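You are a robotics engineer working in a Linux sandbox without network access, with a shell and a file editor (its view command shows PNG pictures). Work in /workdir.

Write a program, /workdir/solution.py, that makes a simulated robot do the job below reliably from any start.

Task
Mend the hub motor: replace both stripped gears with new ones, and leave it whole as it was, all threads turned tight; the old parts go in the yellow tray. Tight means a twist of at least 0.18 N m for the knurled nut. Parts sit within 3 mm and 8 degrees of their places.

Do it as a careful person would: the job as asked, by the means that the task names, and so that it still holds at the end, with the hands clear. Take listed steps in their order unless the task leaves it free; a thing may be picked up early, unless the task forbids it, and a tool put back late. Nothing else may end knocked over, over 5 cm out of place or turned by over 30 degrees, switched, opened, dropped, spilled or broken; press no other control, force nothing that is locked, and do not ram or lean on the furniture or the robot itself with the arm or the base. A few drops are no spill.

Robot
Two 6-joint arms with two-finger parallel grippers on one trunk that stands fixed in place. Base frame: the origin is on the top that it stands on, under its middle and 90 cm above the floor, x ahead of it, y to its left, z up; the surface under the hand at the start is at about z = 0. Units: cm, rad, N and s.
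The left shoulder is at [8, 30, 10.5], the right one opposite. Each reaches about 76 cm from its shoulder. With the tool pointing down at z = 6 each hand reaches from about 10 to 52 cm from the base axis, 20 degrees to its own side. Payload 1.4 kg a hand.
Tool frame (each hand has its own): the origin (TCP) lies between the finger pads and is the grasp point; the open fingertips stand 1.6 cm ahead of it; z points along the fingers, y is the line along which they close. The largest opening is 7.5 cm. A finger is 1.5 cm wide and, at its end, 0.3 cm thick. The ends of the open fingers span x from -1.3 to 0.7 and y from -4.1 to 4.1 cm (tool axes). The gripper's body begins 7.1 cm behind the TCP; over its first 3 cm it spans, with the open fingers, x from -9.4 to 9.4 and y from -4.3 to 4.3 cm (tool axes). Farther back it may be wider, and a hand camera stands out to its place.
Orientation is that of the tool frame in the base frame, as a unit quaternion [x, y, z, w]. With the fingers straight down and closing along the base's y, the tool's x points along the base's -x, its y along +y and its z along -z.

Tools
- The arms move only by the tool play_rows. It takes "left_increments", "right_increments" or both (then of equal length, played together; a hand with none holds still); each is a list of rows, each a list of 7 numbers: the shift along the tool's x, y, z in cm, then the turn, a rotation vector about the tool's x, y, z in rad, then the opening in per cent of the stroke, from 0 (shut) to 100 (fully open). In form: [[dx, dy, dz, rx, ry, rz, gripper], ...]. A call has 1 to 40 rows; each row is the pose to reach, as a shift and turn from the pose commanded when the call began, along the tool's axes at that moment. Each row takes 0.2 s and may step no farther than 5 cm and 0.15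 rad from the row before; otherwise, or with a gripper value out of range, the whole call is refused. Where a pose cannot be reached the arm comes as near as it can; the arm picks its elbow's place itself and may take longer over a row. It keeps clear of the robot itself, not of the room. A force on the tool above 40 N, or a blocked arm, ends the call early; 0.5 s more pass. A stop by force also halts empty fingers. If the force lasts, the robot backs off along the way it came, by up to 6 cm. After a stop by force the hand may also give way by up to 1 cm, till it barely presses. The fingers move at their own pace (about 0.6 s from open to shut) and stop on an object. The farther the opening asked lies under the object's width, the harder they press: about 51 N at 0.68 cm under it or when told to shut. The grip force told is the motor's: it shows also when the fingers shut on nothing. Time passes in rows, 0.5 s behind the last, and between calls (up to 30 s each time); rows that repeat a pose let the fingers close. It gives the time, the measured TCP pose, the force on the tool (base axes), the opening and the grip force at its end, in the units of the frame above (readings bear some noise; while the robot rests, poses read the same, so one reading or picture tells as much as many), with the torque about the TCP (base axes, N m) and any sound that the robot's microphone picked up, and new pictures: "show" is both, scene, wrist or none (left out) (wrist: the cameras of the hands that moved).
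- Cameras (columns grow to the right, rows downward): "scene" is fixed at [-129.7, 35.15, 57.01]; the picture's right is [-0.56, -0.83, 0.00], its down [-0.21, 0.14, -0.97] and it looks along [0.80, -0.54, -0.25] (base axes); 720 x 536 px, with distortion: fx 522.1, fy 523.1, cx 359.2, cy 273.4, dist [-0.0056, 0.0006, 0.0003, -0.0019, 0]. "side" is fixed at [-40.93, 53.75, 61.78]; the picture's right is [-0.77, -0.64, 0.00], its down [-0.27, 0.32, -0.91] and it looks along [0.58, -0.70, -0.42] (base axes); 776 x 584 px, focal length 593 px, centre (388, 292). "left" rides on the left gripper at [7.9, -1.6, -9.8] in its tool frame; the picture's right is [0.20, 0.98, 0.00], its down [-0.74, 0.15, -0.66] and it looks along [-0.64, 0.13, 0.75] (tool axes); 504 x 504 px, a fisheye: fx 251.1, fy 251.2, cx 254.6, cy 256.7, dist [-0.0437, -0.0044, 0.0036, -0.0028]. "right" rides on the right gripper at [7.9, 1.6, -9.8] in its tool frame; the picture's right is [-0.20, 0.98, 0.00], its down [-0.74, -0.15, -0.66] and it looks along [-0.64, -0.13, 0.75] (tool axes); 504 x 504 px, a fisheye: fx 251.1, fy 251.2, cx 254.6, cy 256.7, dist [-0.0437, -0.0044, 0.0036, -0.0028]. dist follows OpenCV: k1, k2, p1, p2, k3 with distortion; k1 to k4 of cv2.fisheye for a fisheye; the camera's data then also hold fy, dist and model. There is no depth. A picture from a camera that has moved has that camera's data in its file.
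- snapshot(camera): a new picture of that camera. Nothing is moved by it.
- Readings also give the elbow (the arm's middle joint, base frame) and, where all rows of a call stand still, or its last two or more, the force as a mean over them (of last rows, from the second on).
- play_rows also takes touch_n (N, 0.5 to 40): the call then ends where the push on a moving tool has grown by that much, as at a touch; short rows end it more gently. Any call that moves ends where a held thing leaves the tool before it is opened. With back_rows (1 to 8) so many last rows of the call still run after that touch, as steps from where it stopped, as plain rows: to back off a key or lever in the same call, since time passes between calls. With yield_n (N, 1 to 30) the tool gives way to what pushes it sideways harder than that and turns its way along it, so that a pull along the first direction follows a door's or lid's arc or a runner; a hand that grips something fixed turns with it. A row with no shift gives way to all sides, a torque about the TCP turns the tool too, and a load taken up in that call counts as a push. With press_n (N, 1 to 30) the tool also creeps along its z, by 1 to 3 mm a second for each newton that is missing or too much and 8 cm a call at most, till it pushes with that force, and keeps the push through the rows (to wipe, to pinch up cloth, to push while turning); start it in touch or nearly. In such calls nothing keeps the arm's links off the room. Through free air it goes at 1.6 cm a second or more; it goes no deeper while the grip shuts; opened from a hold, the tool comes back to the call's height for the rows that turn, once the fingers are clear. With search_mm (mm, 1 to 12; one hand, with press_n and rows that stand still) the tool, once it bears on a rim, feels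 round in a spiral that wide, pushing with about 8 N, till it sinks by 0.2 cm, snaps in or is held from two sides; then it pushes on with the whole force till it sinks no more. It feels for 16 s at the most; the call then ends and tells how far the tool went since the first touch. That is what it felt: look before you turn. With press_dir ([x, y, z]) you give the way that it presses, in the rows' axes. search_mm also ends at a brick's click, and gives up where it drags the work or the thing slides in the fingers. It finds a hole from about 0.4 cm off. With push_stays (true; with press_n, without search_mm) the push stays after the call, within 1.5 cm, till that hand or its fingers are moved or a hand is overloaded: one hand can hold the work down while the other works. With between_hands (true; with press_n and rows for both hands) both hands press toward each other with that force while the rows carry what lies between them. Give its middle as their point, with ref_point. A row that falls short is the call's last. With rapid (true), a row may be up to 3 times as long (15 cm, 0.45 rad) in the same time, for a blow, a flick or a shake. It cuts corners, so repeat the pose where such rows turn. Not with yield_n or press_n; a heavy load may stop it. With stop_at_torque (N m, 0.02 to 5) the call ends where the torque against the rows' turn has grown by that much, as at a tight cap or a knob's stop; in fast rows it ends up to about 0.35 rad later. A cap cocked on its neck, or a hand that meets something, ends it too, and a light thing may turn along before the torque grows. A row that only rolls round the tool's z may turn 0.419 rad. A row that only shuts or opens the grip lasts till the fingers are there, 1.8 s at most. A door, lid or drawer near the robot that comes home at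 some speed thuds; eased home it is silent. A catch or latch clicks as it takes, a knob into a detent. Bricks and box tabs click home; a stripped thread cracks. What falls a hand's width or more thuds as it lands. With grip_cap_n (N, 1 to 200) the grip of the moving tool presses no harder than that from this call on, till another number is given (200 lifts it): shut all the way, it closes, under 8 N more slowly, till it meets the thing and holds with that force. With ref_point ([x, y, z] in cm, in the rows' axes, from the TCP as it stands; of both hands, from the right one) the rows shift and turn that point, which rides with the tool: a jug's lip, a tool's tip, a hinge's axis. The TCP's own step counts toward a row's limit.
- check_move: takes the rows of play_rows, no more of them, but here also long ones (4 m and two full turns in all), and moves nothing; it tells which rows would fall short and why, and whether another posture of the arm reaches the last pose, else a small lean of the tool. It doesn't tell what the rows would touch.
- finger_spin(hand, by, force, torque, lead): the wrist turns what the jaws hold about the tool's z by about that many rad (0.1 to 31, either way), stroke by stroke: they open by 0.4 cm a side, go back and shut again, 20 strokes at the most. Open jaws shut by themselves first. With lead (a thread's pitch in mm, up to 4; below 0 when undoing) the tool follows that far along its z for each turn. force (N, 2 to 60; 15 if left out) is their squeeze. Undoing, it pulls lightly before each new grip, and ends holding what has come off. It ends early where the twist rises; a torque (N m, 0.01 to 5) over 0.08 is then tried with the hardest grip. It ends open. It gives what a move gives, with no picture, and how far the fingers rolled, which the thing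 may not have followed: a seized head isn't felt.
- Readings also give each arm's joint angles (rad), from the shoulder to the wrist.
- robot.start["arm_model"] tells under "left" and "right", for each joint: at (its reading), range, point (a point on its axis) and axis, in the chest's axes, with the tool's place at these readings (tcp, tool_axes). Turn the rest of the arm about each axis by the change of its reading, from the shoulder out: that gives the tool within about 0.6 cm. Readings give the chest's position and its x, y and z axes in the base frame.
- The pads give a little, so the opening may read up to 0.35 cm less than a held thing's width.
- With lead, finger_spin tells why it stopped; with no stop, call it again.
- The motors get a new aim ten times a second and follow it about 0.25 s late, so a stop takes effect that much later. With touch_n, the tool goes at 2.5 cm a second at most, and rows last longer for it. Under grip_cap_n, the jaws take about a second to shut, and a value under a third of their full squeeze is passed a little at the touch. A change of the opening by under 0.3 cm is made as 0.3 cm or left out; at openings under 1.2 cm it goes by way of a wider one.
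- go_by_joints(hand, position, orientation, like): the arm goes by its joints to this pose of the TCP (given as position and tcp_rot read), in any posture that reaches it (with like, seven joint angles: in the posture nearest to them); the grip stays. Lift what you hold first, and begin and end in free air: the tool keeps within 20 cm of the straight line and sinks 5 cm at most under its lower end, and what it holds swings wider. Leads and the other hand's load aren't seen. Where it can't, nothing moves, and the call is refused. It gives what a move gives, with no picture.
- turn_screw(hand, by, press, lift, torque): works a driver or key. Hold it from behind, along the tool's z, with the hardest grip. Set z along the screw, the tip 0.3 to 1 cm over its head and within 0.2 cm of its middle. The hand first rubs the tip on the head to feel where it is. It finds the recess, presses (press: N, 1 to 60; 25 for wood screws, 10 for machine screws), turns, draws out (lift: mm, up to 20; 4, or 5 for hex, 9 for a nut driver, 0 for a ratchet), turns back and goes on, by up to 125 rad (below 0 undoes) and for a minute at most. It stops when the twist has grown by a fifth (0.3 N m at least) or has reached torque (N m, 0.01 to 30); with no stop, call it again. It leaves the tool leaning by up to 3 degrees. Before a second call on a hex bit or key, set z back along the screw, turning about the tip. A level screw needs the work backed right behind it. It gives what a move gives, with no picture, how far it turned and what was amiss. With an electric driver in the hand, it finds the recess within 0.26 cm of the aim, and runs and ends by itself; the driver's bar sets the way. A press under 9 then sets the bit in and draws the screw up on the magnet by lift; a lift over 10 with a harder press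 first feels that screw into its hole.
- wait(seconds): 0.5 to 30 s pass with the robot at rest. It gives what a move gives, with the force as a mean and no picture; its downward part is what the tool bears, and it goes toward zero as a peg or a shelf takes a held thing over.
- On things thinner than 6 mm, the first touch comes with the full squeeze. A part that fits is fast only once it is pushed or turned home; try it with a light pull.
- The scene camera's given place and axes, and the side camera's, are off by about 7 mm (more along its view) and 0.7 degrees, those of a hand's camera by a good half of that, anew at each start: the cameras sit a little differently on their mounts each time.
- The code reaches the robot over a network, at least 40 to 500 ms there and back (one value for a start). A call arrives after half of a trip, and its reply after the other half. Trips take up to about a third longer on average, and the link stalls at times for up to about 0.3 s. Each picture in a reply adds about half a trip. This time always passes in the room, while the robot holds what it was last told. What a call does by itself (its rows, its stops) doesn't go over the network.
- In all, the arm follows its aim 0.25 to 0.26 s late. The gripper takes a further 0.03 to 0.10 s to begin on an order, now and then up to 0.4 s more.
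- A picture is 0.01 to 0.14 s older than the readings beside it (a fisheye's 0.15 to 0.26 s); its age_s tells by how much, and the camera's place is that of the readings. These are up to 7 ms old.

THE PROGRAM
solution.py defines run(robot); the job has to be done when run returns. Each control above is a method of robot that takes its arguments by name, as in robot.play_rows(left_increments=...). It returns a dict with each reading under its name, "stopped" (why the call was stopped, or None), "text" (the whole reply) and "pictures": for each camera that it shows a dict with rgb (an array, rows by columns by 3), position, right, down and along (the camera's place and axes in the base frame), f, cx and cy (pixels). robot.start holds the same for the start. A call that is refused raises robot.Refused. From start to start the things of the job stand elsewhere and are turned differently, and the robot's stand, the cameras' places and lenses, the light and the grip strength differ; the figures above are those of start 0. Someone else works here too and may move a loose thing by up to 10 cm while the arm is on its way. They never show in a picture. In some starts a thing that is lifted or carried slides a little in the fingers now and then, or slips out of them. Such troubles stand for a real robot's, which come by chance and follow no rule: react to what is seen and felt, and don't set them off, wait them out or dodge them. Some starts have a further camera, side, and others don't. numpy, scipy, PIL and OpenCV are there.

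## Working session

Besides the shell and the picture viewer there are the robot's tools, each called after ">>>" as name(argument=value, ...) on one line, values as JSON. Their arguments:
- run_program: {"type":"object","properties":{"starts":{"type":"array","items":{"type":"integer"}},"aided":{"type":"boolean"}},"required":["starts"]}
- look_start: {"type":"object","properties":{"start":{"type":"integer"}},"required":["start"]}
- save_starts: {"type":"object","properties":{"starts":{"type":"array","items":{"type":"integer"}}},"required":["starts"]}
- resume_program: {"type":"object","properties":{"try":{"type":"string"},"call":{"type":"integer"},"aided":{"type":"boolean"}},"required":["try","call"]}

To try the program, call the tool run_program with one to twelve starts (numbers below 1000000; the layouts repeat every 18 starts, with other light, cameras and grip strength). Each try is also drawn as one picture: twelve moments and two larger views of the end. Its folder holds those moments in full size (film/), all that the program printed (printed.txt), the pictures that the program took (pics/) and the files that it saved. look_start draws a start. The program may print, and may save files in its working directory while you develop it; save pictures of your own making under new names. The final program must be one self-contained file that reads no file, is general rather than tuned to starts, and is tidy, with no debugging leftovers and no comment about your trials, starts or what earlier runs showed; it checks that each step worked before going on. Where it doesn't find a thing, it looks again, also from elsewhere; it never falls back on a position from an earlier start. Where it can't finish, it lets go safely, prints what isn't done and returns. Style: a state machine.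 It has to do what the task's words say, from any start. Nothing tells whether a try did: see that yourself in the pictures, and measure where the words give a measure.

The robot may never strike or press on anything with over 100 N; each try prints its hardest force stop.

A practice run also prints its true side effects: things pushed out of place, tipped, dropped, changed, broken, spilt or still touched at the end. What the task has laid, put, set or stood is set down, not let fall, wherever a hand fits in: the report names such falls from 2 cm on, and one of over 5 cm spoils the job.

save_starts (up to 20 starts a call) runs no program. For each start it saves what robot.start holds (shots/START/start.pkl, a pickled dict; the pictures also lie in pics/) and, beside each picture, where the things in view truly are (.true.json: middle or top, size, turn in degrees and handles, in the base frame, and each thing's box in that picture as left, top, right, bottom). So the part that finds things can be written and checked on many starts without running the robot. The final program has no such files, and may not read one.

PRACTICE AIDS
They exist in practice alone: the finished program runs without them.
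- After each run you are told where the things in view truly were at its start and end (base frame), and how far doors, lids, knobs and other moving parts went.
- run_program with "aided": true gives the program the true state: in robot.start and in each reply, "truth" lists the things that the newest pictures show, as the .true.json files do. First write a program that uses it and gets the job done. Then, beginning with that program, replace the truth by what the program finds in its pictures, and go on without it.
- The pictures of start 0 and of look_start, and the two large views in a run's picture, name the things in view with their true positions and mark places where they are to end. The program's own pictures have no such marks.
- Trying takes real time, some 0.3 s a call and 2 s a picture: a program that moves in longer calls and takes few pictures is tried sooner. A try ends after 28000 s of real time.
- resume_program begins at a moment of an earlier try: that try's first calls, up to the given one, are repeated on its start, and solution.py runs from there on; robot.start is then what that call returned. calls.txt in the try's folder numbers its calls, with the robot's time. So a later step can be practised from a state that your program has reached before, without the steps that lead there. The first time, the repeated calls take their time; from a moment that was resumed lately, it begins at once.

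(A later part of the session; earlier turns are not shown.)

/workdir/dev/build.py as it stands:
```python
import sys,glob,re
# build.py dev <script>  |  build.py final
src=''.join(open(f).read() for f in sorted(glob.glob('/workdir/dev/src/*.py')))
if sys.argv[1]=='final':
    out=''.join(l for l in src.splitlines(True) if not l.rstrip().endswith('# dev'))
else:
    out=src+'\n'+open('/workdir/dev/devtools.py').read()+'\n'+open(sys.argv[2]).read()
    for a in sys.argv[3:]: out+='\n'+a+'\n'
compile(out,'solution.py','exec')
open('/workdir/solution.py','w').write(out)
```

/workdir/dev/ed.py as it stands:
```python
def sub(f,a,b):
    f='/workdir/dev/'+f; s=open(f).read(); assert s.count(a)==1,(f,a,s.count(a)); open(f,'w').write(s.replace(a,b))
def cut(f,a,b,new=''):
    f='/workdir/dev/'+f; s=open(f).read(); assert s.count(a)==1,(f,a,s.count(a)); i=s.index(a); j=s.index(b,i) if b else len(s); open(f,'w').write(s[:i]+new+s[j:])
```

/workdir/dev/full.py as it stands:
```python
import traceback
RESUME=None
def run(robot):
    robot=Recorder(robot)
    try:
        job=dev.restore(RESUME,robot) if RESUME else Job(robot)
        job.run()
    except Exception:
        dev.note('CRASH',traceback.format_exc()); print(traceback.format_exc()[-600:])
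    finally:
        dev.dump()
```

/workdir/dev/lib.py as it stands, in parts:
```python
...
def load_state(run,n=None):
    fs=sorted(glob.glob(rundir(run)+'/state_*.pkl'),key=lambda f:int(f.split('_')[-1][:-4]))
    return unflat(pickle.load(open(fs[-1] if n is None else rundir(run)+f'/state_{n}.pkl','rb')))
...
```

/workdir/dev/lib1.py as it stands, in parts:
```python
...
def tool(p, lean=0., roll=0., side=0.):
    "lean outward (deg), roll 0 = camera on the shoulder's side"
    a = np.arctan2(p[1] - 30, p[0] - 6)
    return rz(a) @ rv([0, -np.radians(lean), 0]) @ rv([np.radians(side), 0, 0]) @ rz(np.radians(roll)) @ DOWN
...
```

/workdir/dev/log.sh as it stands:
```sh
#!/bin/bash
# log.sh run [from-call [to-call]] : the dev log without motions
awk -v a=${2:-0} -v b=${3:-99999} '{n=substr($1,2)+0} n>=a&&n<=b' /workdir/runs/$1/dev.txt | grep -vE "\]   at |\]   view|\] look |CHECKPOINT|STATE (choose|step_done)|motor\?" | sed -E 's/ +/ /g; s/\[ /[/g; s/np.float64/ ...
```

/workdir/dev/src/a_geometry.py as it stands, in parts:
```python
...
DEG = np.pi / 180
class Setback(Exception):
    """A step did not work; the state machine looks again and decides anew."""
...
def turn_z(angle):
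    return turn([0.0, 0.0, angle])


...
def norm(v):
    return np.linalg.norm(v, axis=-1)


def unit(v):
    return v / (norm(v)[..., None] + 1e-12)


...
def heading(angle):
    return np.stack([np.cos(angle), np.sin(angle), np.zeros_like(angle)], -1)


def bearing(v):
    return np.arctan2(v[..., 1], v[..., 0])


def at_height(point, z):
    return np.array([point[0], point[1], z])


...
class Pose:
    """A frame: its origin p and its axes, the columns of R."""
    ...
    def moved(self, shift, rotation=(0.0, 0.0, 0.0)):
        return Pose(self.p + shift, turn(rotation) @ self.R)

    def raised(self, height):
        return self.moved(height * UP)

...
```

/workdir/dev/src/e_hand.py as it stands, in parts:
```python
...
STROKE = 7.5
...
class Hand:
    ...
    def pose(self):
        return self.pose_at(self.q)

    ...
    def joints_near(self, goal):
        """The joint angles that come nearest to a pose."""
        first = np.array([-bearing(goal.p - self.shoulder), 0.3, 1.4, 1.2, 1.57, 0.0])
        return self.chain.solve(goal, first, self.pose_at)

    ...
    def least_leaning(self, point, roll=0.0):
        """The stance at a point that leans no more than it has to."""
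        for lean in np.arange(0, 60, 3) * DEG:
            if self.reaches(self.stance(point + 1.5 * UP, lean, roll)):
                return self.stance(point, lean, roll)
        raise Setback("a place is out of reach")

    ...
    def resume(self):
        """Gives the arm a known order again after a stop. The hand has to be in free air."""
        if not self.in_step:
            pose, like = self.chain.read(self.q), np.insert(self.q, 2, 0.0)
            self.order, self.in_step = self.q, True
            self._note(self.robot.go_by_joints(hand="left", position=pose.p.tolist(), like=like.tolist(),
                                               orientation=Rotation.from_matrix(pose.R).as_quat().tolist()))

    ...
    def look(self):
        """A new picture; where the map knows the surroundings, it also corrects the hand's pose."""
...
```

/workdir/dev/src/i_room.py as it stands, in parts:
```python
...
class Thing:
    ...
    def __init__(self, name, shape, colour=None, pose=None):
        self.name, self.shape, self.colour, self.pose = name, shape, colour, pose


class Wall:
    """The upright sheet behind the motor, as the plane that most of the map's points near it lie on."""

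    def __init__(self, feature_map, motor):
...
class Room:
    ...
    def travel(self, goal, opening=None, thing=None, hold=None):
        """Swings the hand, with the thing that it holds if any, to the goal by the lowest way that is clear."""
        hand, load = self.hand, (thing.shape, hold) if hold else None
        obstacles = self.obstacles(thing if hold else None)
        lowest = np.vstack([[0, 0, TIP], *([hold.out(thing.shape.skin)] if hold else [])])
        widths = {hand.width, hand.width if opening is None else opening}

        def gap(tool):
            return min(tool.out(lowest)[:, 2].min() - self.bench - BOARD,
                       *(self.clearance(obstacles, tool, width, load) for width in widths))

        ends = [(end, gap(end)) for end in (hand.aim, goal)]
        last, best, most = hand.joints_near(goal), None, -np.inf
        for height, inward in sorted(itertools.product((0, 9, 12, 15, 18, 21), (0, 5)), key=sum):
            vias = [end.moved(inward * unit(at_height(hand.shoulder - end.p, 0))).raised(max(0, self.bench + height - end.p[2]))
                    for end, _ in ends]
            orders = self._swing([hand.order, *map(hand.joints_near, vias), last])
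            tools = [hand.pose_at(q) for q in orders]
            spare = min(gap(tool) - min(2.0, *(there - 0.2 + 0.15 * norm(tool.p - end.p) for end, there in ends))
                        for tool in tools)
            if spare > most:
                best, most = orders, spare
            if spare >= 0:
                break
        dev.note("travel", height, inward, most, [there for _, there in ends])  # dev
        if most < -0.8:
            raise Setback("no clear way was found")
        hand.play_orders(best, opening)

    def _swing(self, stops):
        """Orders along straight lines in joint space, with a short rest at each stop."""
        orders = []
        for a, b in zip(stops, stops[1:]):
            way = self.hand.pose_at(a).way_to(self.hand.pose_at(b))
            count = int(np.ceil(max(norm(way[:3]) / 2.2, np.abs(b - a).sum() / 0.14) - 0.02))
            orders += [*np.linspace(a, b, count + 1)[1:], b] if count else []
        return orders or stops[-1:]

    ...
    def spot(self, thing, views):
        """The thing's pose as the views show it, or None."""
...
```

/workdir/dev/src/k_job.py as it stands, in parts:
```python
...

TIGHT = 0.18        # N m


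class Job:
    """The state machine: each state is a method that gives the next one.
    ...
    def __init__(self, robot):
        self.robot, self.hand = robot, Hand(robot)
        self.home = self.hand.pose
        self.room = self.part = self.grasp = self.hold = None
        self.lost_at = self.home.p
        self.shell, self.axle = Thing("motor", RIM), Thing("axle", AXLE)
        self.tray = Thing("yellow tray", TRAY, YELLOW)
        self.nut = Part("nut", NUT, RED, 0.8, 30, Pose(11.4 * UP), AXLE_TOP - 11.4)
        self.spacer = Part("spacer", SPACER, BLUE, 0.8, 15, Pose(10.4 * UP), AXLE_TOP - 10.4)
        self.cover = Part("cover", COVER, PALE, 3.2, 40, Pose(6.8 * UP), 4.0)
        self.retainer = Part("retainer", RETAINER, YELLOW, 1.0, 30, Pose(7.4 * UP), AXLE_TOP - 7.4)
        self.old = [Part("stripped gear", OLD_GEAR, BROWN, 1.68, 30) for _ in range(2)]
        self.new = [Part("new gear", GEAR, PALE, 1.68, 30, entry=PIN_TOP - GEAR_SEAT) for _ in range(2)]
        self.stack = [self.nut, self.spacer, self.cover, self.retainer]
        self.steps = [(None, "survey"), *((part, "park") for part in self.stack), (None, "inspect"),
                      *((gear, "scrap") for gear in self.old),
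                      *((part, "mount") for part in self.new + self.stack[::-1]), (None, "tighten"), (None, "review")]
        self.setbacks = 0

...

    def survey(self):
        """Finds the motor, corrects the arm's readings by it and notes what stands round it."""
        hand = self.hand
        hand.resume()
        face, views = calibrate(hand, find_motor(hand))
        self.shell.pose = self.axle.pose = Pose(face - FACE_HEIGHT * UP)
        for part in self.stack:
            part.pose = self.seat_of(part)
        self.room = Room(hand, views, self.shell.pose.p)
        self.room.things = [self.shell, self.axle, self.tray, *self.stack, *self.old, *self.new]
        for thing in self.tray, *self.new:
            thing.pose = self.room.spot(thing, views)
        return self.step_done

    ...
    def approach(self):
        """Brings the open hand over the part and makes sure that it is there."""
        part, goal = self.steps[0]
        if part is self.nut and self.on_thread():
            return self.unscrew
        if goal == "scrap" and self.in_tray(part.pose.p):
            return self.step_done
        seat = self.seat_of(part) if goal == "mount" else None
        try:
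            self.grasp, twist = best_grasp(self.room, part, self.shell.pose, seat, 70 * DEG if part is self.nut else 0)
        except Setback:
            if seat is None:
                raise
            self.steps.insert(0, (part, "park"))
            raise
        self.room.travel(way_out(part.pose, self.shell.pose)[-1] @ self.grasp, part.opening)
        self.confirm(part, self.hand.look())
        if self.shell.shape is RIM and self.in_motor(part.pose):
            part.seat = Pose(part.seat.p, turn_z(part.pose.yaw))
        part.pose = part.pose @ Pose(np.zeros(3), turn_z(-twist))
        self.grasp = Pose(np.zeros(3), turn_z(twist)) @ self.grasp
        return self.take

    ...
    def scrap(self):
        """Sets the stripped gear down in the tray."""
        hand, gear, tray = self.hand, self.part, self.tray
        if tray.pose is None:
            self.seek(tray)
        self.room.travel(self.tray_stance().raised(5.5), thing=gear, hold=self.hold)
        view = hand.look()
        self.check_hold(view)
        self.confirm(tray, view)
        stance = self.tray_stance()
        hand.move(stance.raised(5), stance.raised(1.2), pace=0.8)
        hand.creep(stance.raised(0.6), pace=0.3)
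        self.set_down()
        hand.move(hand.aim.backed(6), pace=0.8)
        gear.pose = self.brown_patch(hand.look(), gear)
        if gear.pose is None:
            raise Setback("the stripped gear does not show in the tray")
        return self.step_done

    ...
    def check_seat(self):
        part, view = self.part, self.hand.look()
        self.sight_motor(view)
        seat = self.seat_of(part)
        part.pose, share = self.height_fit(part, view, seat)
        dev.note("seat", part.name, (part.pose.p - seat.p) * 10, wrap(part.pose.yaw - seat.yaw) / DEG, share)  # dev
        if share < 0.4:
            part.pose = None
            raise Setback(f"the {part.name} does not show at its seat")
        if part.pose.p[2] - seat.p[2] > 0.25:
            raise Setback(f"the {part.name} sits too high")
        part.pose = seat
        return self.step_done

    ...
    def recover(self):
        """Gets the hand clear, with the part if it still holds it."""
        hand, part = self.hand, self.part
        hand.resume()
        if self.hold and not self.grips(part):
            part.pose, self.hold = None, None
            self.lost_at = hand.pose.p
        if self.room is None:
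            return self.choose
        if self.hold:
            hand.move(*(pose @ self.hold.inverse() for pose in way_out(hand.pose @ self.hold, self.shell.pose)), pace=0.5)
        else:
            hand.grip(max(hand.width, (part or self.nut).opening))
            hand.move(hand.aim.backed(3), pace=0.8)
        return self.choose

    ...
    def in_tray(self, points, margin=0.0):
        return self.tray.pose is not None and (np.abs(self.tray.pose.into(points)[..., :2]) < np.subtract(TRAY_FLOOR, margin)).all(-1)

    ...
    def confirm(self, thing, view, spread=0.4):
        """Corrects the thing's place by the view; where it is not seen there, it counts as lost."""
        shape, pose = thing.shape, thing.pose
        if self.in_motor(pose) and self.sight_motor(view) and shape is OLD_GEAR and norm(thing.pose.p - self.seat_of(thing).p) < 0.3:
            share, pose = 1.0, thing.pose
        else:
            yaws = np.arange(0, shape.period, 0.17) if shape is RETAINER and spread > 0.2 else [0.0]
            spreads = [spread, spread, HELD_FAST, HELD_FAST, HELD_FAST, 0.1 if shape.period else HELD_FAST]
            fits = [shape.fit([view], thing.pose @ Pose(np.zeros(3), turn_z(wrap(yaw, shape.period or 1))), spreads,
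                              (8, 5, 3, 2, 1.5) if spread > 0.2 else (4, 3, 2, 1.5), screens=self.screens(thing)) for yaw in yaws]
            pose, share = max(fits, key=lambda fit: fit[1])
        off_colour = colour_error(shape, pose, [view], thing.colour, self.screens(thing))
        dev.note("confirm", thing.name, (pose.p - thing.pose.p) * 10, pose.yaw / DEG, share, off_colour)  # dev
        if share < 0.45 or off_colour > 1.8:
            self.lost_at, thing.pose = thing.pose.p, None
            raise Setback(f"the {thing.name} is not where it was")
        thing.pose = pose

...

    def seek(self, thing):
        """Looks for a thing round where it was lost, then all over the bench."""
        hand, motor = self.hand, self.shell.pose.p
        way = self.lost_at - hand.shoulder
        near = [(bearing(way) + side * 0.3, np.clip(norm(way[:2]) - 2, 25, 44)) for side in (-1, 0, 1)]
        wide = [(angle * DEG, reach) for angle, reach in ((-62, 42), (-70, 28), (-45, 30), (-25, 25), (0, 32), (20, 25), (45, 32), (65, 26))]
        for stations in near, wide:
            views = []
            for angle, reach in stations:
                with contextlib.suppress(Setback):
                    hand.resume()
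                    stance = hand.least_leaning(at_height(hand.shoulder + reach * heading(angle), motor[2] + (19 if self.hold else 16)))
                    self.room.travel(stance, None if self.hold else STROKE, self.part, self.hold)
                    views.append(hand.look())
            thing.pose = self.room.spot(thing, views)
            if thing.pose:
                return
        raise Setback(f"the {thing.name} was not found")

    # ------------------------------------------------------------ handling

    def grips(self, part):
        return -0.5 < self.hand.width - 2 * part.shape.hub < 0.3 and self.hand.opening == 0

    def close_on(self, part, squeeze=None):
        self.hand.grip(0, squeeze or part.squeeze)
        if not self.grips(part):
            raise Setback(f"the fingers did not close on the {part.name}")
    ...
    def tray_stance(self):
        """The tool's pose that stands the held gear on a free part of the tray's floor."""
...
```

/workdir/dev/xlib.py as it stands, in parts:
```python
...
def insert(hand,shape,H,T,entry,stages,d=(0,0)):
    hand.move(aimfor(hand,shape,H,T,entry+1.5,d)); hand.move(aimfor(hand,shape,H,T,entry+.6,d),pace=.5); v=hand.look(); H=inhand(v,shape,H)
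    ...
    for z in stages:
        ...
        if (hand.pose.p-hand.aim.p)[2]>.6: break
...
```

View /workdir/runs/025_start0/film.png

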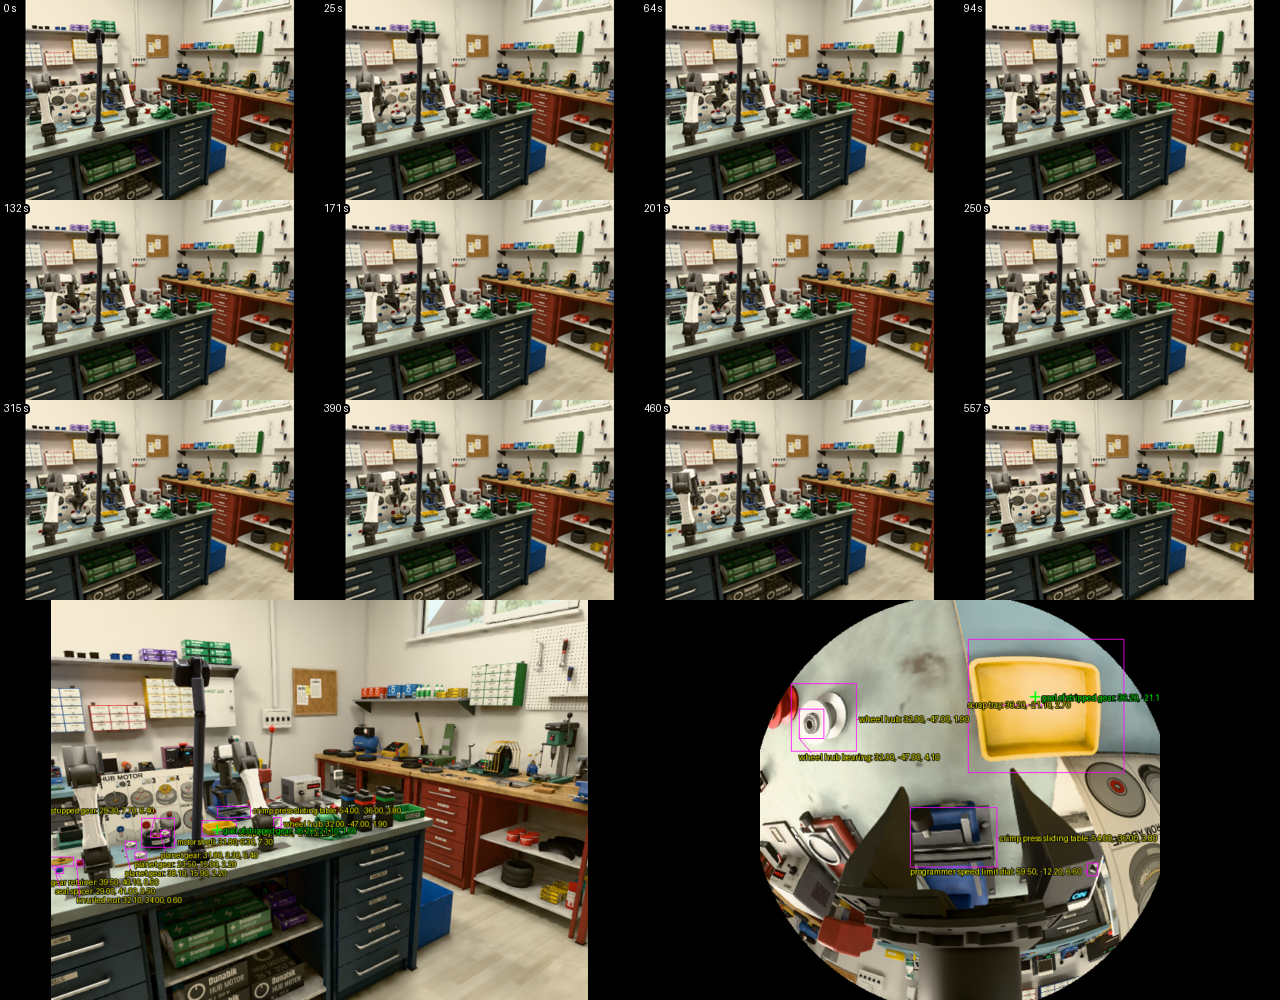

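```bash
cd /workdir/dev && cat > p.py <<'E'
from ed import *
cut('src/i_room.py','''        for height, inward in sorted(''','''            orders = self._swing(''','''        for height, inward in sorted(itertools.product((0, 9, 12, 15, 18, 21), (0, 5, 12, 30)), key=lambda way: way[0] + way[1] ** 0.7):
            vias = [self._drawn_in(end, inward).raised(max(0, self.bench + height - end.p[2])) for end, _ in ends]
''')
sub('src/i_room.py','''    def _swing(self, stops):''','''    def _drawn_in(self, tool, way):
        """The tool's pose drawn toward the shoulder, but not too near to it."""
        inward = at_height(self.hand.shoulder - tool.p, 0)
        return tool.moved(np.clip(norm(inward) - 26, 0, way) * unit(inward))

    def _swing(self, stops):''')
cut('src/k_job.py','''    def seek(self, thing):''','''    # ------------------------------------------------------------ handling''','''    def seek(self, thing):
        """Looks for a thing round where it was lost, then over the bench from right to left."""
        hand, bench = self.hand, self.room.bench
        rounds = [[(angle * DEG, reach) for angle, reach in stations] for stations in SEARCH_ROUNDS]
        if thing.lost_at is not None:
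            way = thing.lost_at - hand.shoulder
            rounds.insert(0, [(bearing(way) + side * 0.3, np.clip(norm(way[:2]) - 2, 25, 44)) for side in (-1, 0, 1)])
        for stations in rounds:
            views = []
            for angle, reach in stations:
                with contextlib.suppress(Setback):
                    hand.resume()
                    stance = hand.least_leaning(at_height(hand.shoulder + reach * heading(angle), bench + (19 if self.hold else 16)))
                    self.room.travel(stance, None if self.hold else STROKE, self.part, self.hold)
                    views.append(hand.look())
            thing.pose = self.room.spot(thing, views)
            if thing.pose:
                return
        raise Setback(f"the {thing.name} was not found")

''')
sub('src/k_job.py','''TIGHT = 0.18        # N m
''','''TIGHT = 0.18        # N m
# Places to look from, in groups: degrees round the shoulder, and reach.
SEARCH_ROUNDS = [[(-48, 32), (-58, 43), (-70, 40)], [(-70, 28), (-45, 28), (-25, 25), (0, 32)], [(10, 25), (30, 33), (45, 30), (65, 26)]]
''')
sub('src/k_job.py','''        self.lost_at = self.home.p
''','')
sub('src/k_job.py','''            part.pose, self.hold = None, None
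            self.lost_at = hand.pose.p
''','''            part.lose(hand.pose.p)
            self.hold = None
''')
sub('src/k_job.py','''            self.lost_at, thing.pose = thing.pose.p, None
''','''            thing.lose(thing.pose.p)
''')
sub('src/k_job.py','''            part.pose = None
            raise Setback(f"the {part.name} does not show at its seat")''','''            part.lose(seat.p)
            raise Setback(f"the {part.name} does not show at its seat")''')
sub('src/k_job.py','''        if gear.pose is None:
            raise Setback("the stripped gear does not show in the tray")''','''        if gear.pose is None:
            gear.lose(tray.pose.p)
            raise Setback("the stripped gear does not show in the tray")''')
sub('src/i_room.py','''        self.name, self.shape, self.colour, self.pose = name, shape, colour, pose
''','''        self.name, self.shape, self.colour, self.pose = name, shape, colour, pose
        self.lost_at = None

    def lose(self, place):
        self.pose, self.lost_at = None, place
''')
sub('src/k_job.py','''        if goal == "scrap" and self.in_tray(part.pose.p):
''','''        if goal == "scrap" and self.tray.pose is None:
            self.seek(self.tray)
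        if goal == "scrap" and self.in_tray(part.pose.p):
''')
sub('src/k_job.py','''        hand.resume()
        face, views =''','''        hand.resume()
        face, views =''')
sub('src/k_job.py','''        self.steps = [(None, "survey"), *((part, "park") for part in self.stack), (None, "inspect"),
                      *((gear, "scrap") for gear in self.old),''','''        self.steps = [(None, "make_room"), (None, "survey"), *((part, "park") for part in self.stack), (None, "inspect"),
                      *((gear, "scrap") for gear in self.old),''')
sub('src/k_job.py','''    def survey(self):''','''    def make_room(self):
        """Draws the idle right hand up, back and aside."""
        rows = [[11 * share, -8 * share, -7 * share, 0, 0, 0, 100] for share in np.linspace(0.125, 1, 8).tolist()]
        self.robot.play_rows(right_increments=rows)
        return self.step_done

    def survey(self):''')
E
python p.py && cat > t.py <<'E'
from lib import *
j=load_state('025_start0',201)
h=j.hand
j.tray.pose=Pose([36.86,-21.2,.59],turn_z(np.pi/2))
j.part=j.old[0]
h.order=h.joints_near(h.least_leaning(at_height(h.shoulder+26*heading(65*DEG),18.6)))
h.play_orders=lambda o,op=None: print(len(o),'rows')
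s=j.tray_stance()
t=time.time(); j.room.travel(s.raised(5.5),thing=j.part,hold=j.hold); print(time.time()-t)
E
python t.py
```

```text
tray stance [ 36.45 -18.1    4.06] 35.0 1.2
travel 0 30 0.028371937936455982 [np.float64(7.9144263425880546), np.float64(4.186679688571623)]
54 rows
0.20498156547546387
```

```bash
cd /workdir/dev && python build.py dev full.py
```

```text
(no output)
```

>>> run_program(starts=[0])

```text
start 0: the program ran to its end; ended at 1076 s after 481 calls; force stops 0; side effects: none; picture: runs/026_start0/film.png
truly, at the start (base frame, cm): planet gear middle [23.5, 15.0, 2.2], turned -175.0 degrees; planet gear middle [38.1, 15.9, 2.2], turned 86.0 degrees; motor cover middle [31.8, 6.3, 8.6], turned -90.0 degrees; seal spacer middle [31.8, 6.3, 10.9], turned -90.0 degrees; knurled nut middle [31.8, 6.3, 11.9], turned -90.0 degrees; yellow tray top [36.2, -21.1, 1.6], turned -90.0 degrees; scrap tray middle [36.2, -21.1, 2.7], turned -90.0 degrees; crimp press sliding table middle [54.0, -36.0, 3.8], slid to 12.0 (shut 0.0, open 12.0); wheel hub bearing middle [32.0, -47.0, 4.1], slid to 0.0 (shut 0.0, open 0.7); wheel hub middle [32.0, -47.0, 1.9], turned 0.0 degrees; motor shell middle [31.8, 6.3, 7.3], turned -90.0 degrees; programmer speed limit dial middle [59.5, -12.2, 6.6], turned to 0.0 degrees (shut 0.0, open 120.0); crimp press ram middle [66.5, -36.0, 16.7], slid to -0.0 (shut 0.0, open 3.6); pack charger mode dial middle [58.8, 25.3, 7.4], turned to 0.0 degrees (shut 0.0, open 120.0); wheel hub bearing middle [26.0, -56.0, 4.1], slid to 0.0 (shut 0.0, open 0.7); wheel hub middle [26.0, -56.0, 1.9], turned 0.0 degrees
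truly, at the end (base frame, cm): planet gear middle [29.2, 7.8, 6.4], turned -167.0 degrees; motor cover middle [31.7, 6.4, 8.6], turned -92.0 degrees; seal spacer middle [31.7, 6.3, 10.9], turned -92.0 degrees; knurled nut middle [31.8, 6.3, 11.9], turned -139.0 degrees; stripped gear middle [37.4, -19.9, 2.6], turned 27.0 degrees; stripped gear middle [35.5, -24.4, 2.6], turned -81.0 degrees; yellow tray top [36.2, -21.1, 1.6], turned -90.0 degrees; wheel hub bearing middle [32.0, -47.0, 4.1], slid to 0.0 (shut 0.0, open 0.7); wheel hub middle [32.0, -47.0, 1.9], turned 0.0 degrees; scrap tray middle [36.2, -21.1, 2.7], turned -90.0 degrees; crimp press sliding table middle [54.0, -36.0, 3.8], slid to 12.0 (shut 0.0, open 12.0); wheel hub bearing middle [26.0, -56.0, 4.1], slid to 0.0 (shut 0.0, open 0.7); motor shell middle [31.8, 6.3, 7.3], turned -91.0 degrees; wheel hub middle [26.0, -56.0, 1.9], turned 0.0 degrees; motor leaflet middle [48.2, 3.0, 14.9], turned -90.0 degrees; crimp press ram middle [66.5, -36.0, 16.7], slid to -0.0 (shut 0.0, open 3.6)
truly, parts that move: crimp press sliding table slides from 0 (shut) to 120 (open) mm: 120 at the start, 120 to 120 on the way, 120 at the end; wheel hub bearing slides from 0 (shut) to 7 (open) mm: 0 at the start, 0 to 0 on the way, 0 at the end; programmer speed limit dial turns from 0 (shut) to 120 (open) degrees: 0 at the start, 0 to 0 on the way, 0 at the end; crimp press ram slides from 0 (shut) to 36 (open) mm: -0 at the start, -0 to -0 on the way, -0 at the end; pack charger mode dial turns from 0 (shut) to 120 (open) degrees: 0 at the start, 0 to 0 on the way, 0 at the end; service bench left top drawer slides from 0 (shut) to 368 (open) mm: 0 at the start, 0 to 0 on the way, 0 at the end; bearing press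 sliding table slides from 0 (shut) to 120 (open) mm: 120 at the start, 120 to 120 on the way, 120 at the end; load tester load button slides from 0 (shut) to 3 (open) mm: -0 at the start, -0 to -0 on the way, -0 at the end
The motor is mended.
```

```bash
cd /workdir/dev; ./log.sh 026_start0 190 | head -150
```

```text
[190 442s] inspect [31.96 6.37 -0.39] 30.756 0.557 [((33.7), (0.64)), ((147.5), (0.68)), ((-89.4), (0.66))] -89.391 [1.11 0.43 0.43 3.23 0.39 3.26] [1, 2]
[190 442s] STATE approach stripped gear scrap
[190 442s] grasp stripped gear 0.727 lean 0.0 rolls 63.903 None
[190 442s] travel 0 12 0.2 [(0.5070353116858353), (0.4257087977837499)]
[192 451s] motor motor [-0.6 0.46 -0. ] -89.555 0.588
[192 451s] confirm stripped gear [0. 0. 0.] 51.874 1.0 0.373
[192 451s] STATE take stripped gear scrap
[194 454s] motor motor [0.48 -0.33 -0. ] -89.51 0.652
[194 454s] confirm stripped gear [0. 0. 0.] 51.919 1.0 0.347
[200 465s] hold stripped gear [0.92 0.81 -0.01 -1.3 0.26 -1.5 ] 0.69 pad [-0. -0.01 1.57]
[200 465s] STATE scrap stripped gear scrap
[200 465s] tray stance [36.44 -18.34 3.74] 35.0 1.2
[200 465s] travel 0 30 0.182 [(0.5937803741875624), (4.163404774792133)]
[203 481s] hold stripped gear [0.35 -0.8 -0.05 0.66 0.83 0.83] 0.581 pad [0.04 0.04 1.57]
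[203 481s] confirm yellow tray [3.91 1.14 0. ] 90.936 0.721 0.983
[203 481s] tray stance [36.89 -18.2 3.73] 35.0 1.2
[207 489s] set down [37.54 -19.48 2.05] 33.967 -0.388
[211 494s] patch [5.5, 3.9375]
[211 494s] STATE approach stripped gear scrap
[211 494s] grasp stripped gear 0.541 lean 0.0 rolls 11.768 None
[211 494s] travel 0 30 0.264 [(4.042862497806923), (2.2638430983840068)]
[214 505s] motor motor [0.53 0.11 -0. ] -89.275 0.635
[214 505s] confirm stripped gear [0. 0. 0.] 155.011 1.0 0.559
[214 505s] STATE take stripped gear scrap
[216 507s] motor motor [-0.05 -0.36 -0. ] -89.634 0.627
[216 507s] confirm stripped gear [0. 0. 0.] 154.652 1.0 0.449
[222 519s] hold stripped gear [-0.23 0.25 0.07 -0.34 -0.64 -1.18] 0.692 pad [-0.04 -0.01 1.63]
[222 519s] STATE scrap stripped gear scrap
[222 519s] tray stance [36.84 -22.8 3.73] 45.0 1.007
[222 519s] travel 21 0 0.22 [(1.9499125687610368), (4.56761230227686)]
[224 527s] hold stripped gear [0.79 -0.17 0.05 0.52 2. -1.22] 0.625 pad [-0.06 -0. 1.64]
[224 527s] confirm yellow tray [1.2 1.96 0. ] 90.529 0.5 0.778
[224 527s] tray stance [35.33 -22.72 3.8 ] 40.0 0.786
[229 536s] set down [36.11 -24.31 1.96] 39.081 -0.388
[233 541s] patch [4.8125, 3.8125]
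[233 541s] STATE approach new gear mount
[233 541s] grasp new gear 1.719 lean 4.0 rolls -57.004 63.738
[233 541s] travel 15 0 0.457 [(3.727436247307311), (2.4572702593910836)]
[235 550s] confirm new gear [-0.46 0.14 0. ] 22.31 0.761 0.43
[235 550s] STATE take new gear mount
[237 552s] confirm new gear [-0.32 0.27 0. ] -54.826 0.612 0.48
[243 563s] hold new gear [0.8 0.21 0.05 0.08 2.04 -1.11] 0.658 pad [0.04 -0.05 1.81]
[243 563s] STATE mount new gear mount
[243 563s] travel 0 12 0.2 [(2.745566154065514), (1.3353245810250063)]
[245 571s] hold new gear [-0.11 0.21 0.02 -0.65 -1.76 -0.27] 0.718 pad [0.08 -0.07 1.81]
[247 574s] hold new gear [0.16 0.01 -0.01 0.13 0.86 -0.43] 0.571 pad [0.07 -0.07 1.81]
[247 574s] motor motor [-0.48 0.15 -0. ] -89.473 0.667
[250 579s] entry miss [-0.72 -0.59 -0.43] turn [-0.11 -0.32 0.04]
[254 585s] hold new gear [-0.3 -0.16 -0.03 -0.5 0.01 0.85] 0.875 pad [0.06 -0.03 1.81]
[254 585s] down 0.045
[257 590s] STATE check_seat new gear mount
[258 590s] motor motor [-0.23 0.32 -0. ] -89.458 0.562
[258 590s] seat new gear [-0.05 -0.3 0.81] -1.556 0.604
[258 590s] STATE approach new gear mount
[258 590s] grasp new gear 2.194 lean 0.0 rolls 0.653 11.824
[258 590s] travel 0 5 0.339 [(1.3178837497084255), (3.1411047611778646)]
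[260 597s] confirm new gear [-0.33 0.02 0. ] 18.353 0.791 0.396
[260 597s] STATE take new gear mount
[262 599s] confirm new gear [-0.06 -0.02 0. ] 146.666 0.769 0.495
[268 610s] hold new gear [-0.22 0.07 0.02 -0.28 -0.84 -1.01] 0.821 pad [0.05 0. 1.58]
[268 610s] STATE mount new gear mount
[268 610s] travel 0 5 0.2 [(3.177984350353163), (1.8740821124363292)]
[270 613s] hold new gear [0.09 0.08 0.06 -0.42 0.17 0.31] 0.718 pad [0.04 -0. 1.59]
[272 616s] hold new gear [-0.96 -0.51 -0.07 0.98 -2.19 1.49] 0.675 pad [0.08 -0.03 1.58]
[272 616s] motor motor [0.42 -0.57 -0. ] -89.386 0.613
[275 621s] entry miss [0.07 -0.14 -0.81] turn [0. -0.08 0.27]
[279 627s] hold new gear [0.46 -0.11 0. 0.19 1.06 -0.5 ] 0.537 pad [0.06 -0.03 1.58]
[279 627s] down 0.112
[282 632s] STATE check_seat new gear mount
[283 632s] motor motor [0.01 0.03 -0. ] -89.385 0.667
[283 632s] seat new gear [-0.07 0.23 0.15] 0.547 0.644
[283 632s] STATE approach retainer mount
[283 632s] grasp retainer 2.555 lean 8.0 rolls -21.024 12.917
[283 632s] travel 0 5 0.628 [(1.9828547391099118), (3.601668552049118)]
[285 640s] confirm retainer [-0.28 -0.1 -0. ] 56.372 0.736 0.814
[285 640s] STATE take retainer mount
[287 642s] confirm retainer [0.43 -0.34 0. ] 56.126 0.701 0.846
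[293 653s] hold retainer [-0.73 0.14 -0.15 -0.07 0.03 0.63] 0.611 pad [-0.08 0.1 0.98]
[293 653s] STATE mount retainer mount
[293 653s] travel 18 5 0.2 [(3.2812636496955774), (1.0999999990957927)]
[295 660s] hold retainer [0.43 0.01 0.27 -0.62 -1.9 -0.56] 0.578 pad [-0.03 0.04 1.02]
[297 662s] hold retainer [0.19 -0.13 -0.2 -0.54 -0.65 -2.95] 0.645 pad [-0. 0.02 1. ]
[297 662s] motor motor [-0.14 0.33 -0. ] -89.257 0.568
[300 667s] entry miss [-0.32 -0.43 -0.92] turn [-0.14 0.17 0.07]
[307 680s] hold retainer [-0.05 -0.16 -0.19 -0.29 -0.47 0.41] 0.591 pad [0.02 0.03 0.98]
[307 680s] down -0.046
[310 685s] STATE check_seat retainer mount
[311 685s] motor motor [-0.02 -0.37 -0. ] -89.373 0.638
[311 685s] seat retainer [0.02 0.43 0.78] 0.625 0.588
[311 685s] STATE approach cover mount
[311 685s] grasp cover 2.787 lean 12.0 rolls -0.016 4.847
[311 685s] travel 0 5 0.121 [(1.895807863225244), (3.417992686503196)]
[313 693s] confirm cover [0.14 0.18 0. ] 78.832 0.748 0.295
[313 693s] STATE take cover mount
[315 695s] confirm cover [-0.46 0.45 0. ] 78.832 0.696 0.327
[321 706s] hold cover [-0.35 0.37 -0.63 -0.35 -0.23 0. ] 0.79 pad [-0.01 0. 3.09]
[321 706s] STATE mount cover mount
[321 706s] travel 21 5 0.2 [(3.3838270200041496), (1.0999999990619318)]
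[323 714s] hold cover [-0.03 -0.11 -0.05 0.27 -0.09 -0. ] 0.89 pad [-0.01 -0. 3.08]
[325 716s] hold cover [0.08 0.02 -0.16 0.04 0.02 -0. ] 0.85 pad [-0. -0.01 3.07]
[325 716s] motor motor [-0.03 0.11 0. ] -89.235 0.574
[328 721s] entry miss [0.16 -0.26 1.27] turn [-0.47 -1.17 0.05]
[334 731s] hold cover [-0.02 0.09 0.04 -0.24 -0.03 0. ] 0.874 pad [-0. -0.01 3.07]
[334 731s] down -0.06
[337 737s] STATE check_seat cover mount
[338 737s] motor cover [-0.26 -0.07 0. ] 0.162 0.791
[338 737s] seat cover [-0.07 0.58 -0.1 ] -0.0 0.8
[338 737s] STATE approach spacer mount
[338 737s] grasp spacer 2.182 lean 4.0 rolls -0.183 4.995
[338 737s] travel 0 5 1.634 [(3.6840433887926625), (3.6340265240198297)]
[340 744s] confirm spacer [0.07 0.13 0. ] 62.666 0.796 0.794
[340 744s] STATE take spacer mount
[342 746s] confirm spacer [-0.17 0.02 0. ] 62.666 0.74 0.859
[348 757s] hold spacer [-0.36 0.34 -0.01 -0.7 -0.86 0. ] 0.641 pad [-0.03 0.02 0.64]
[348 757s] STATE mount spacer mount
[348 757s] travel 0 5 0.057 [(3.4978366091010544), (1.0999999994402077)]
[350 764s] hold spacer [-0.02 -0. 0.03 -0.15 0.53 0. ] 0.692 pad [-0.03 0.03 0.64]
[352 765s] hold spacer [-0.01 0.08 0.05 -0.2 -0.07 0. ] 0.59 pad [-0.03 0.02 0.65]
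[352 765s] motor cover [-0.13 0.81 -0. ] 0.156 0.756
[355 770s] entry miss [0.62 0.06 -0.96] turn [-0.36 -0.22 0.03]
[359 776s] hold spacer [0.08 -0.01 -0.07 0.06 0.71 -0. ] 0.68 pad [-0.03 0.02 0.64]
[359 776s] down -0.065
[362 781s] STATE check_seat spacer mount
[363 781s] motor cover [-0.05 0.22 -0. ] 0.156 0.724
[363 781s] seat spacer [-0.04 -0.18 0.52] 0.0 0.65
[363 781s] STATE approach nut mount
[363 781s] grasp nut 2.373 lean 4.0 rolls -0.36 27.367
[363 781s] travel 0 5 0.156 [(1.6328378032589086), (3.671610844167594)]
[365 788s] confirm nut [0.18 -0.32 -0. ] 150.813 0.679 1.42
[365 788s] STATE take nut mount
[367 790s] confirm nut [-0.61 0.65 0. ] 23.313 0.778 0.9
[373 800s] hold nut [-0.46 -0.49 0.21 0.71 -0.63 -0. ] 0.634 pad [-0.1 -0. 0.72]
[373 800s] STATE mount nut mount
[373 800s] travel 0 5 0.046 [(3.467659773679139), (1.0999999989206721)]
[375 807s] hold nut [-0.17 -0.42 0.09 -0.08 -1.12 0. ] 0.595 pad [-0.09 0.04 0.73]
[377 809s] hold nut [-0.01 0.06 0.06 -0.09 0.01 0. ] 0.619 pad [-0.1 0.04 0.74]
[377 809s] motor cover [-0.08 0.02 -0. ] 0.156 0.744
[380 814s] entry miss [0.05 -0.17 -0.37] turn [-0.13 0.12 0.18]
[383 817s] hold nut [0.17 -0.07 -0.23 0.61 0.43 -0. ] 0.732 pad [-0.08 0.03 0.72]
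[383 817s] down 0.11
[383 817s] STATE start_thread nut mount
[386 826s] STATE tighten tighten
[386 826s] nut lean 2.0
[389 834s] nut 12.285 0.759 48
[391 844s] run down 0.07
[395 853s] nut 12.202 0.722 47
[397 863s] run down 0.05
[401 872s] nut 12.087 0.704 48
[403 882s] run down 0.02
[407 892s] nut 11.998 0.685 42
```

```bash
cd /workdir/dev && ./log.sh 026_start0 407 | head -60; ls -lt --time-style=full-iso /workdir/runs/026_start0 | awk '{print $7,$9}' | cut -c1-8,19- | head -50; ls /workdir/runs/026_start0/pics | wc -l
```

```text
[407 892s] nut 11.998 0.685 42
[409 901s] run down 0.07
[413 910s] nut 11.952 0.759 46
[415 920s] run down 0.03
[419 929s] nut 11.811 0.56 58
[421 939s] run down 0.08
[426 949s] nut 11.725 0.617 50
[428 959s] run down 0.12
[432 968s] nut 11.615 0.565 40
[434 978s] run down 0.04
[438 987s] nut 11.533 0.66 51
[440 997s] run down 0.06
[444 1007s] nut 11.431 0.783 44
[462 1039s] turn home [0.06 0.03 0.02] [0. 0.07 0.06 0.02 0.01 0.04 0.04 0. 0.05 -0.03 -0.01 -0.01 0.04] 51.0
[466 1048s] nut 11.315 0.638 40
[476 1066s] turn home [0.03 0.01 0.06] [0.02 0.03 0. 0.21 0.4 ] 51.3
[477 1067s] STATE review review
[478 1068s] travel 0 0 0.359 [(0.9061039937223304), (2.149187605320584)]
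[480 1070s] motor cover [0.25 -0.14 -0. ] 0.156 0.802
[480 1070s] review cover [0.13 -0.1 -0.52] 0.857
[480 1070s] review nut [-0.1 -0.43 0.53] 0.659
[480 1070s] STATE finish 
[480 1070s] travel 0 5 1.275 [(3.0629479528831838), (7.800469885065162)]
 
18:04:08 film
18:03:02 keep.pkl
18:03:02 views.pkl
18:03:01 dev.txt
18:03:01 printed.txt
18:02:50 state_480.pkl
18:02:49 pics
18:02:39 state_477.pkl
17:38:51 state_386.pkl
17:36:18 state_373.pkl
17:35:31 state_363.pkl
17:33:32 state_348.pkl
17:32:38 state_338.pkl
17:30:11 state_321.pkl
17:29:16 state_311.pkl
17:27:38 state_293.pkl
17:26:31 state_283.pkl
17:25:02 state_268.pkl
17:24:19 state_258.pkl
17:22:57 state_243.pkl
17:21:59 state_233.pkl
17:20:53 state_222.pkl
17:19:59 state_211.pkl
17:18:36 state_200.pkl
17:17:40 state_190.pkl
17:17:14 state_186.pkl
17:16:09 state_175.pkl
17:15:13 state_165.pkl
17:14:18 state_154.pkl
17:13:11 state_144.pkl
17:12:19 state_134.pkl
17:11:27 state_124.pkl
17:10:24 state_113.pkl
16:51:30 state_28.pkl
16:49:46 solution.py
00:00:00 calls.txt
00:00:00 film.png
224
```

View /workdir/runs/026_start0/film.png

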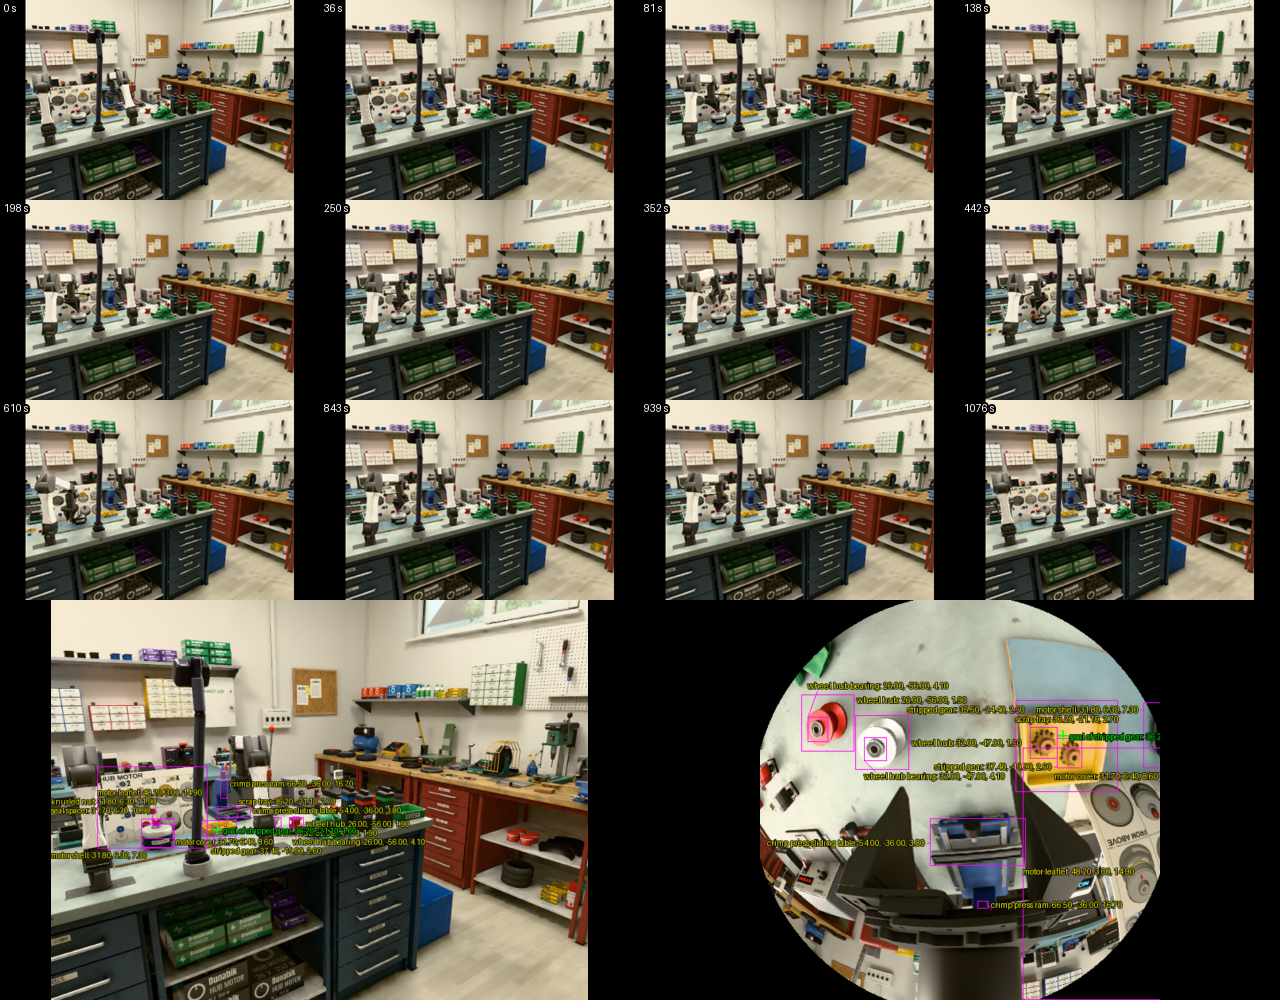

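```bash
cd /workdir/runs && for d in 022_*; do echo $d $(stat -c %y $d/solution.py | cut -c12-19) $(stat -c %y $d/dev.txt | cut -c12-19) $(stat -c %y $d/film | cut -c12-19); done; for d in 0{0,1}*; do echo $d $(stat -c %y $d/solution.py | cut -c9-19) $(stat -c %y $d/printed.txt | cut -c12-19) $(tail -1 $d/calls.txt | cut -c1-60); done | tail -50; nproc; head -30 026_start0/calls.txt; sed -n 30,50p 026_start0/calls.txt
```

```text
022_start1 14:26:51 14:29:06 14:29:17
022_start10 14:26:50 14:28:35 14:28:46
022_start12 14:27:30 14:29:26 14:29:37
022_start15 14:28:12 14:28:15 14:28:26
022_start16 14:28:08 14:30:07 14:30:18
022_start17 14:27:31 14:29:41 14:29:52
022_start2 14:28:11 14:30:10 14:30:20
022_start3 14:27:30 14:29:32 14:29:43
022_start4 14:27:31 14:27:33 14:27:44
022_start5 14:26:51 14:29:23 14:29:36
022_start7 14:26:51 14:26:54 14:27:05
022_start9 14:28:12 14:30:31 14:30:41
002_start0 28 09:39:37 09:40:08 8 12.0 s snapshot
003_start0 28 09:45:18 09:48:47 75 100.0 s wait
003_start3 28 09:45:17 09:48:16 75 89.9 s wait
004_start1 28 09:54:20 09:55:36 16 34.0 s play_rows
004_start2 28 09:54:20 09:55:35 16 32.5 s play_rows
004_start4 28 09:54:19 09:55:40 16 36.7 s play_rows
004_start5 28 09:54:18 09:55:41 16 37.6 s play_rows
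004_start6 28 09:54:54 09:56:12 16 37.6 s play_rows
004_start7 28 09:54:54 09:56:09 16 35.9 s play_rows
005_start0 28 10:02:59 10:06:45 74 119.5 s play_rows
005_start4 28 10:03:00 10:07:04 74 123.2 s play_rows
006_start0 28 10:12:51 10:12:51 54 74.8 s snapshot
007_start0 28 10:16:44 10:16:44 78 146.7 s snapshot
008_start0 28 10:26:43 10:26:43 128 281.4 s snapshot
009_start0 28 10:50:08 10:50:08 193 373.6 s snapshot
010_start0 28 11:19:13 11:19:14 234 434.5 s snapshot
011_start0 28 11:33:05 11:37:20 255 462.3 s play_rows
012_start0 28 11:40:16 11:40:16 284 501.9 s snapshot
013_start0 28 11:45:16 11:45:16 394 653.0 s play_rows
014_start0 28 11:59:19 11:59:19 355 596.3 s snapshot
015_start0 28 12:07:13 12:07:13 420 689.2 s snapshot
016_start0 28 12:19:20 12:19:20 446 729.6 s snapshot
017_start0 28 12:27:15 12:27:15 552 1032.7 s play_rows
018_start0 28 13:05:01 13:05:02 552 1035.4 s play_rows
019_start0 28 13:33:11 13:33:12 606 1039.7 s play_rows
2
1 1.9 s play_rows
2 2.8 s go_by_joints
3 5.6 s play_rows
4 5.8 s snapshot
5 8.7 s play_rows
6 8.9 s snapshot
7 12.0 s play_rows
8 12.2 s snapshot
9 15.3 s play_rows
10 15.5 s snapshot
11 18.3 s play_rows
12 18.6 s snapshot
13 21.0 s play_rows
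14 21.2 s snapshot
15 23.6 s play_rows
16 23.9 s snapshot
17 26.9 s play_rows
18 27.1 s snapshot
19 29.4 s play_rows
20 29.6 s snapshot
21 33.3 s play_rows
22 33.5 s snapshot
23 36.2 s play_rows
24 36.4 s snapshot
25 39.1 s play_rows
26 39.3 s snapshot
27 41.3 s play_rows
28 41.5 s snapshot
29 69.4 s play_rows
30 69.7 s snapshot
30 69.7 s snapshot
31 71.2 s play_rows
32 72.5 s play_rows
33 72.8 s snapshot
34 74.5 s play_rows
35 81.2 s play_rows
36 82.5 s play_rows
37 88.9 s play_rows
38 90.0 s play_rows
39 91.1 s play_rows
40 91.3 s snapshot
41 93.2 s play_rows
42 99.8 s play_rows
43 101.1 s play_rows
44 107.5 s play_rows
45 108.6 s play_rows
46 109.7 s play_rows
47 109.9 s snapshot
48 111.7 s play_rows
49 118.3 s play_rows
50 119.7 s play_rows
```

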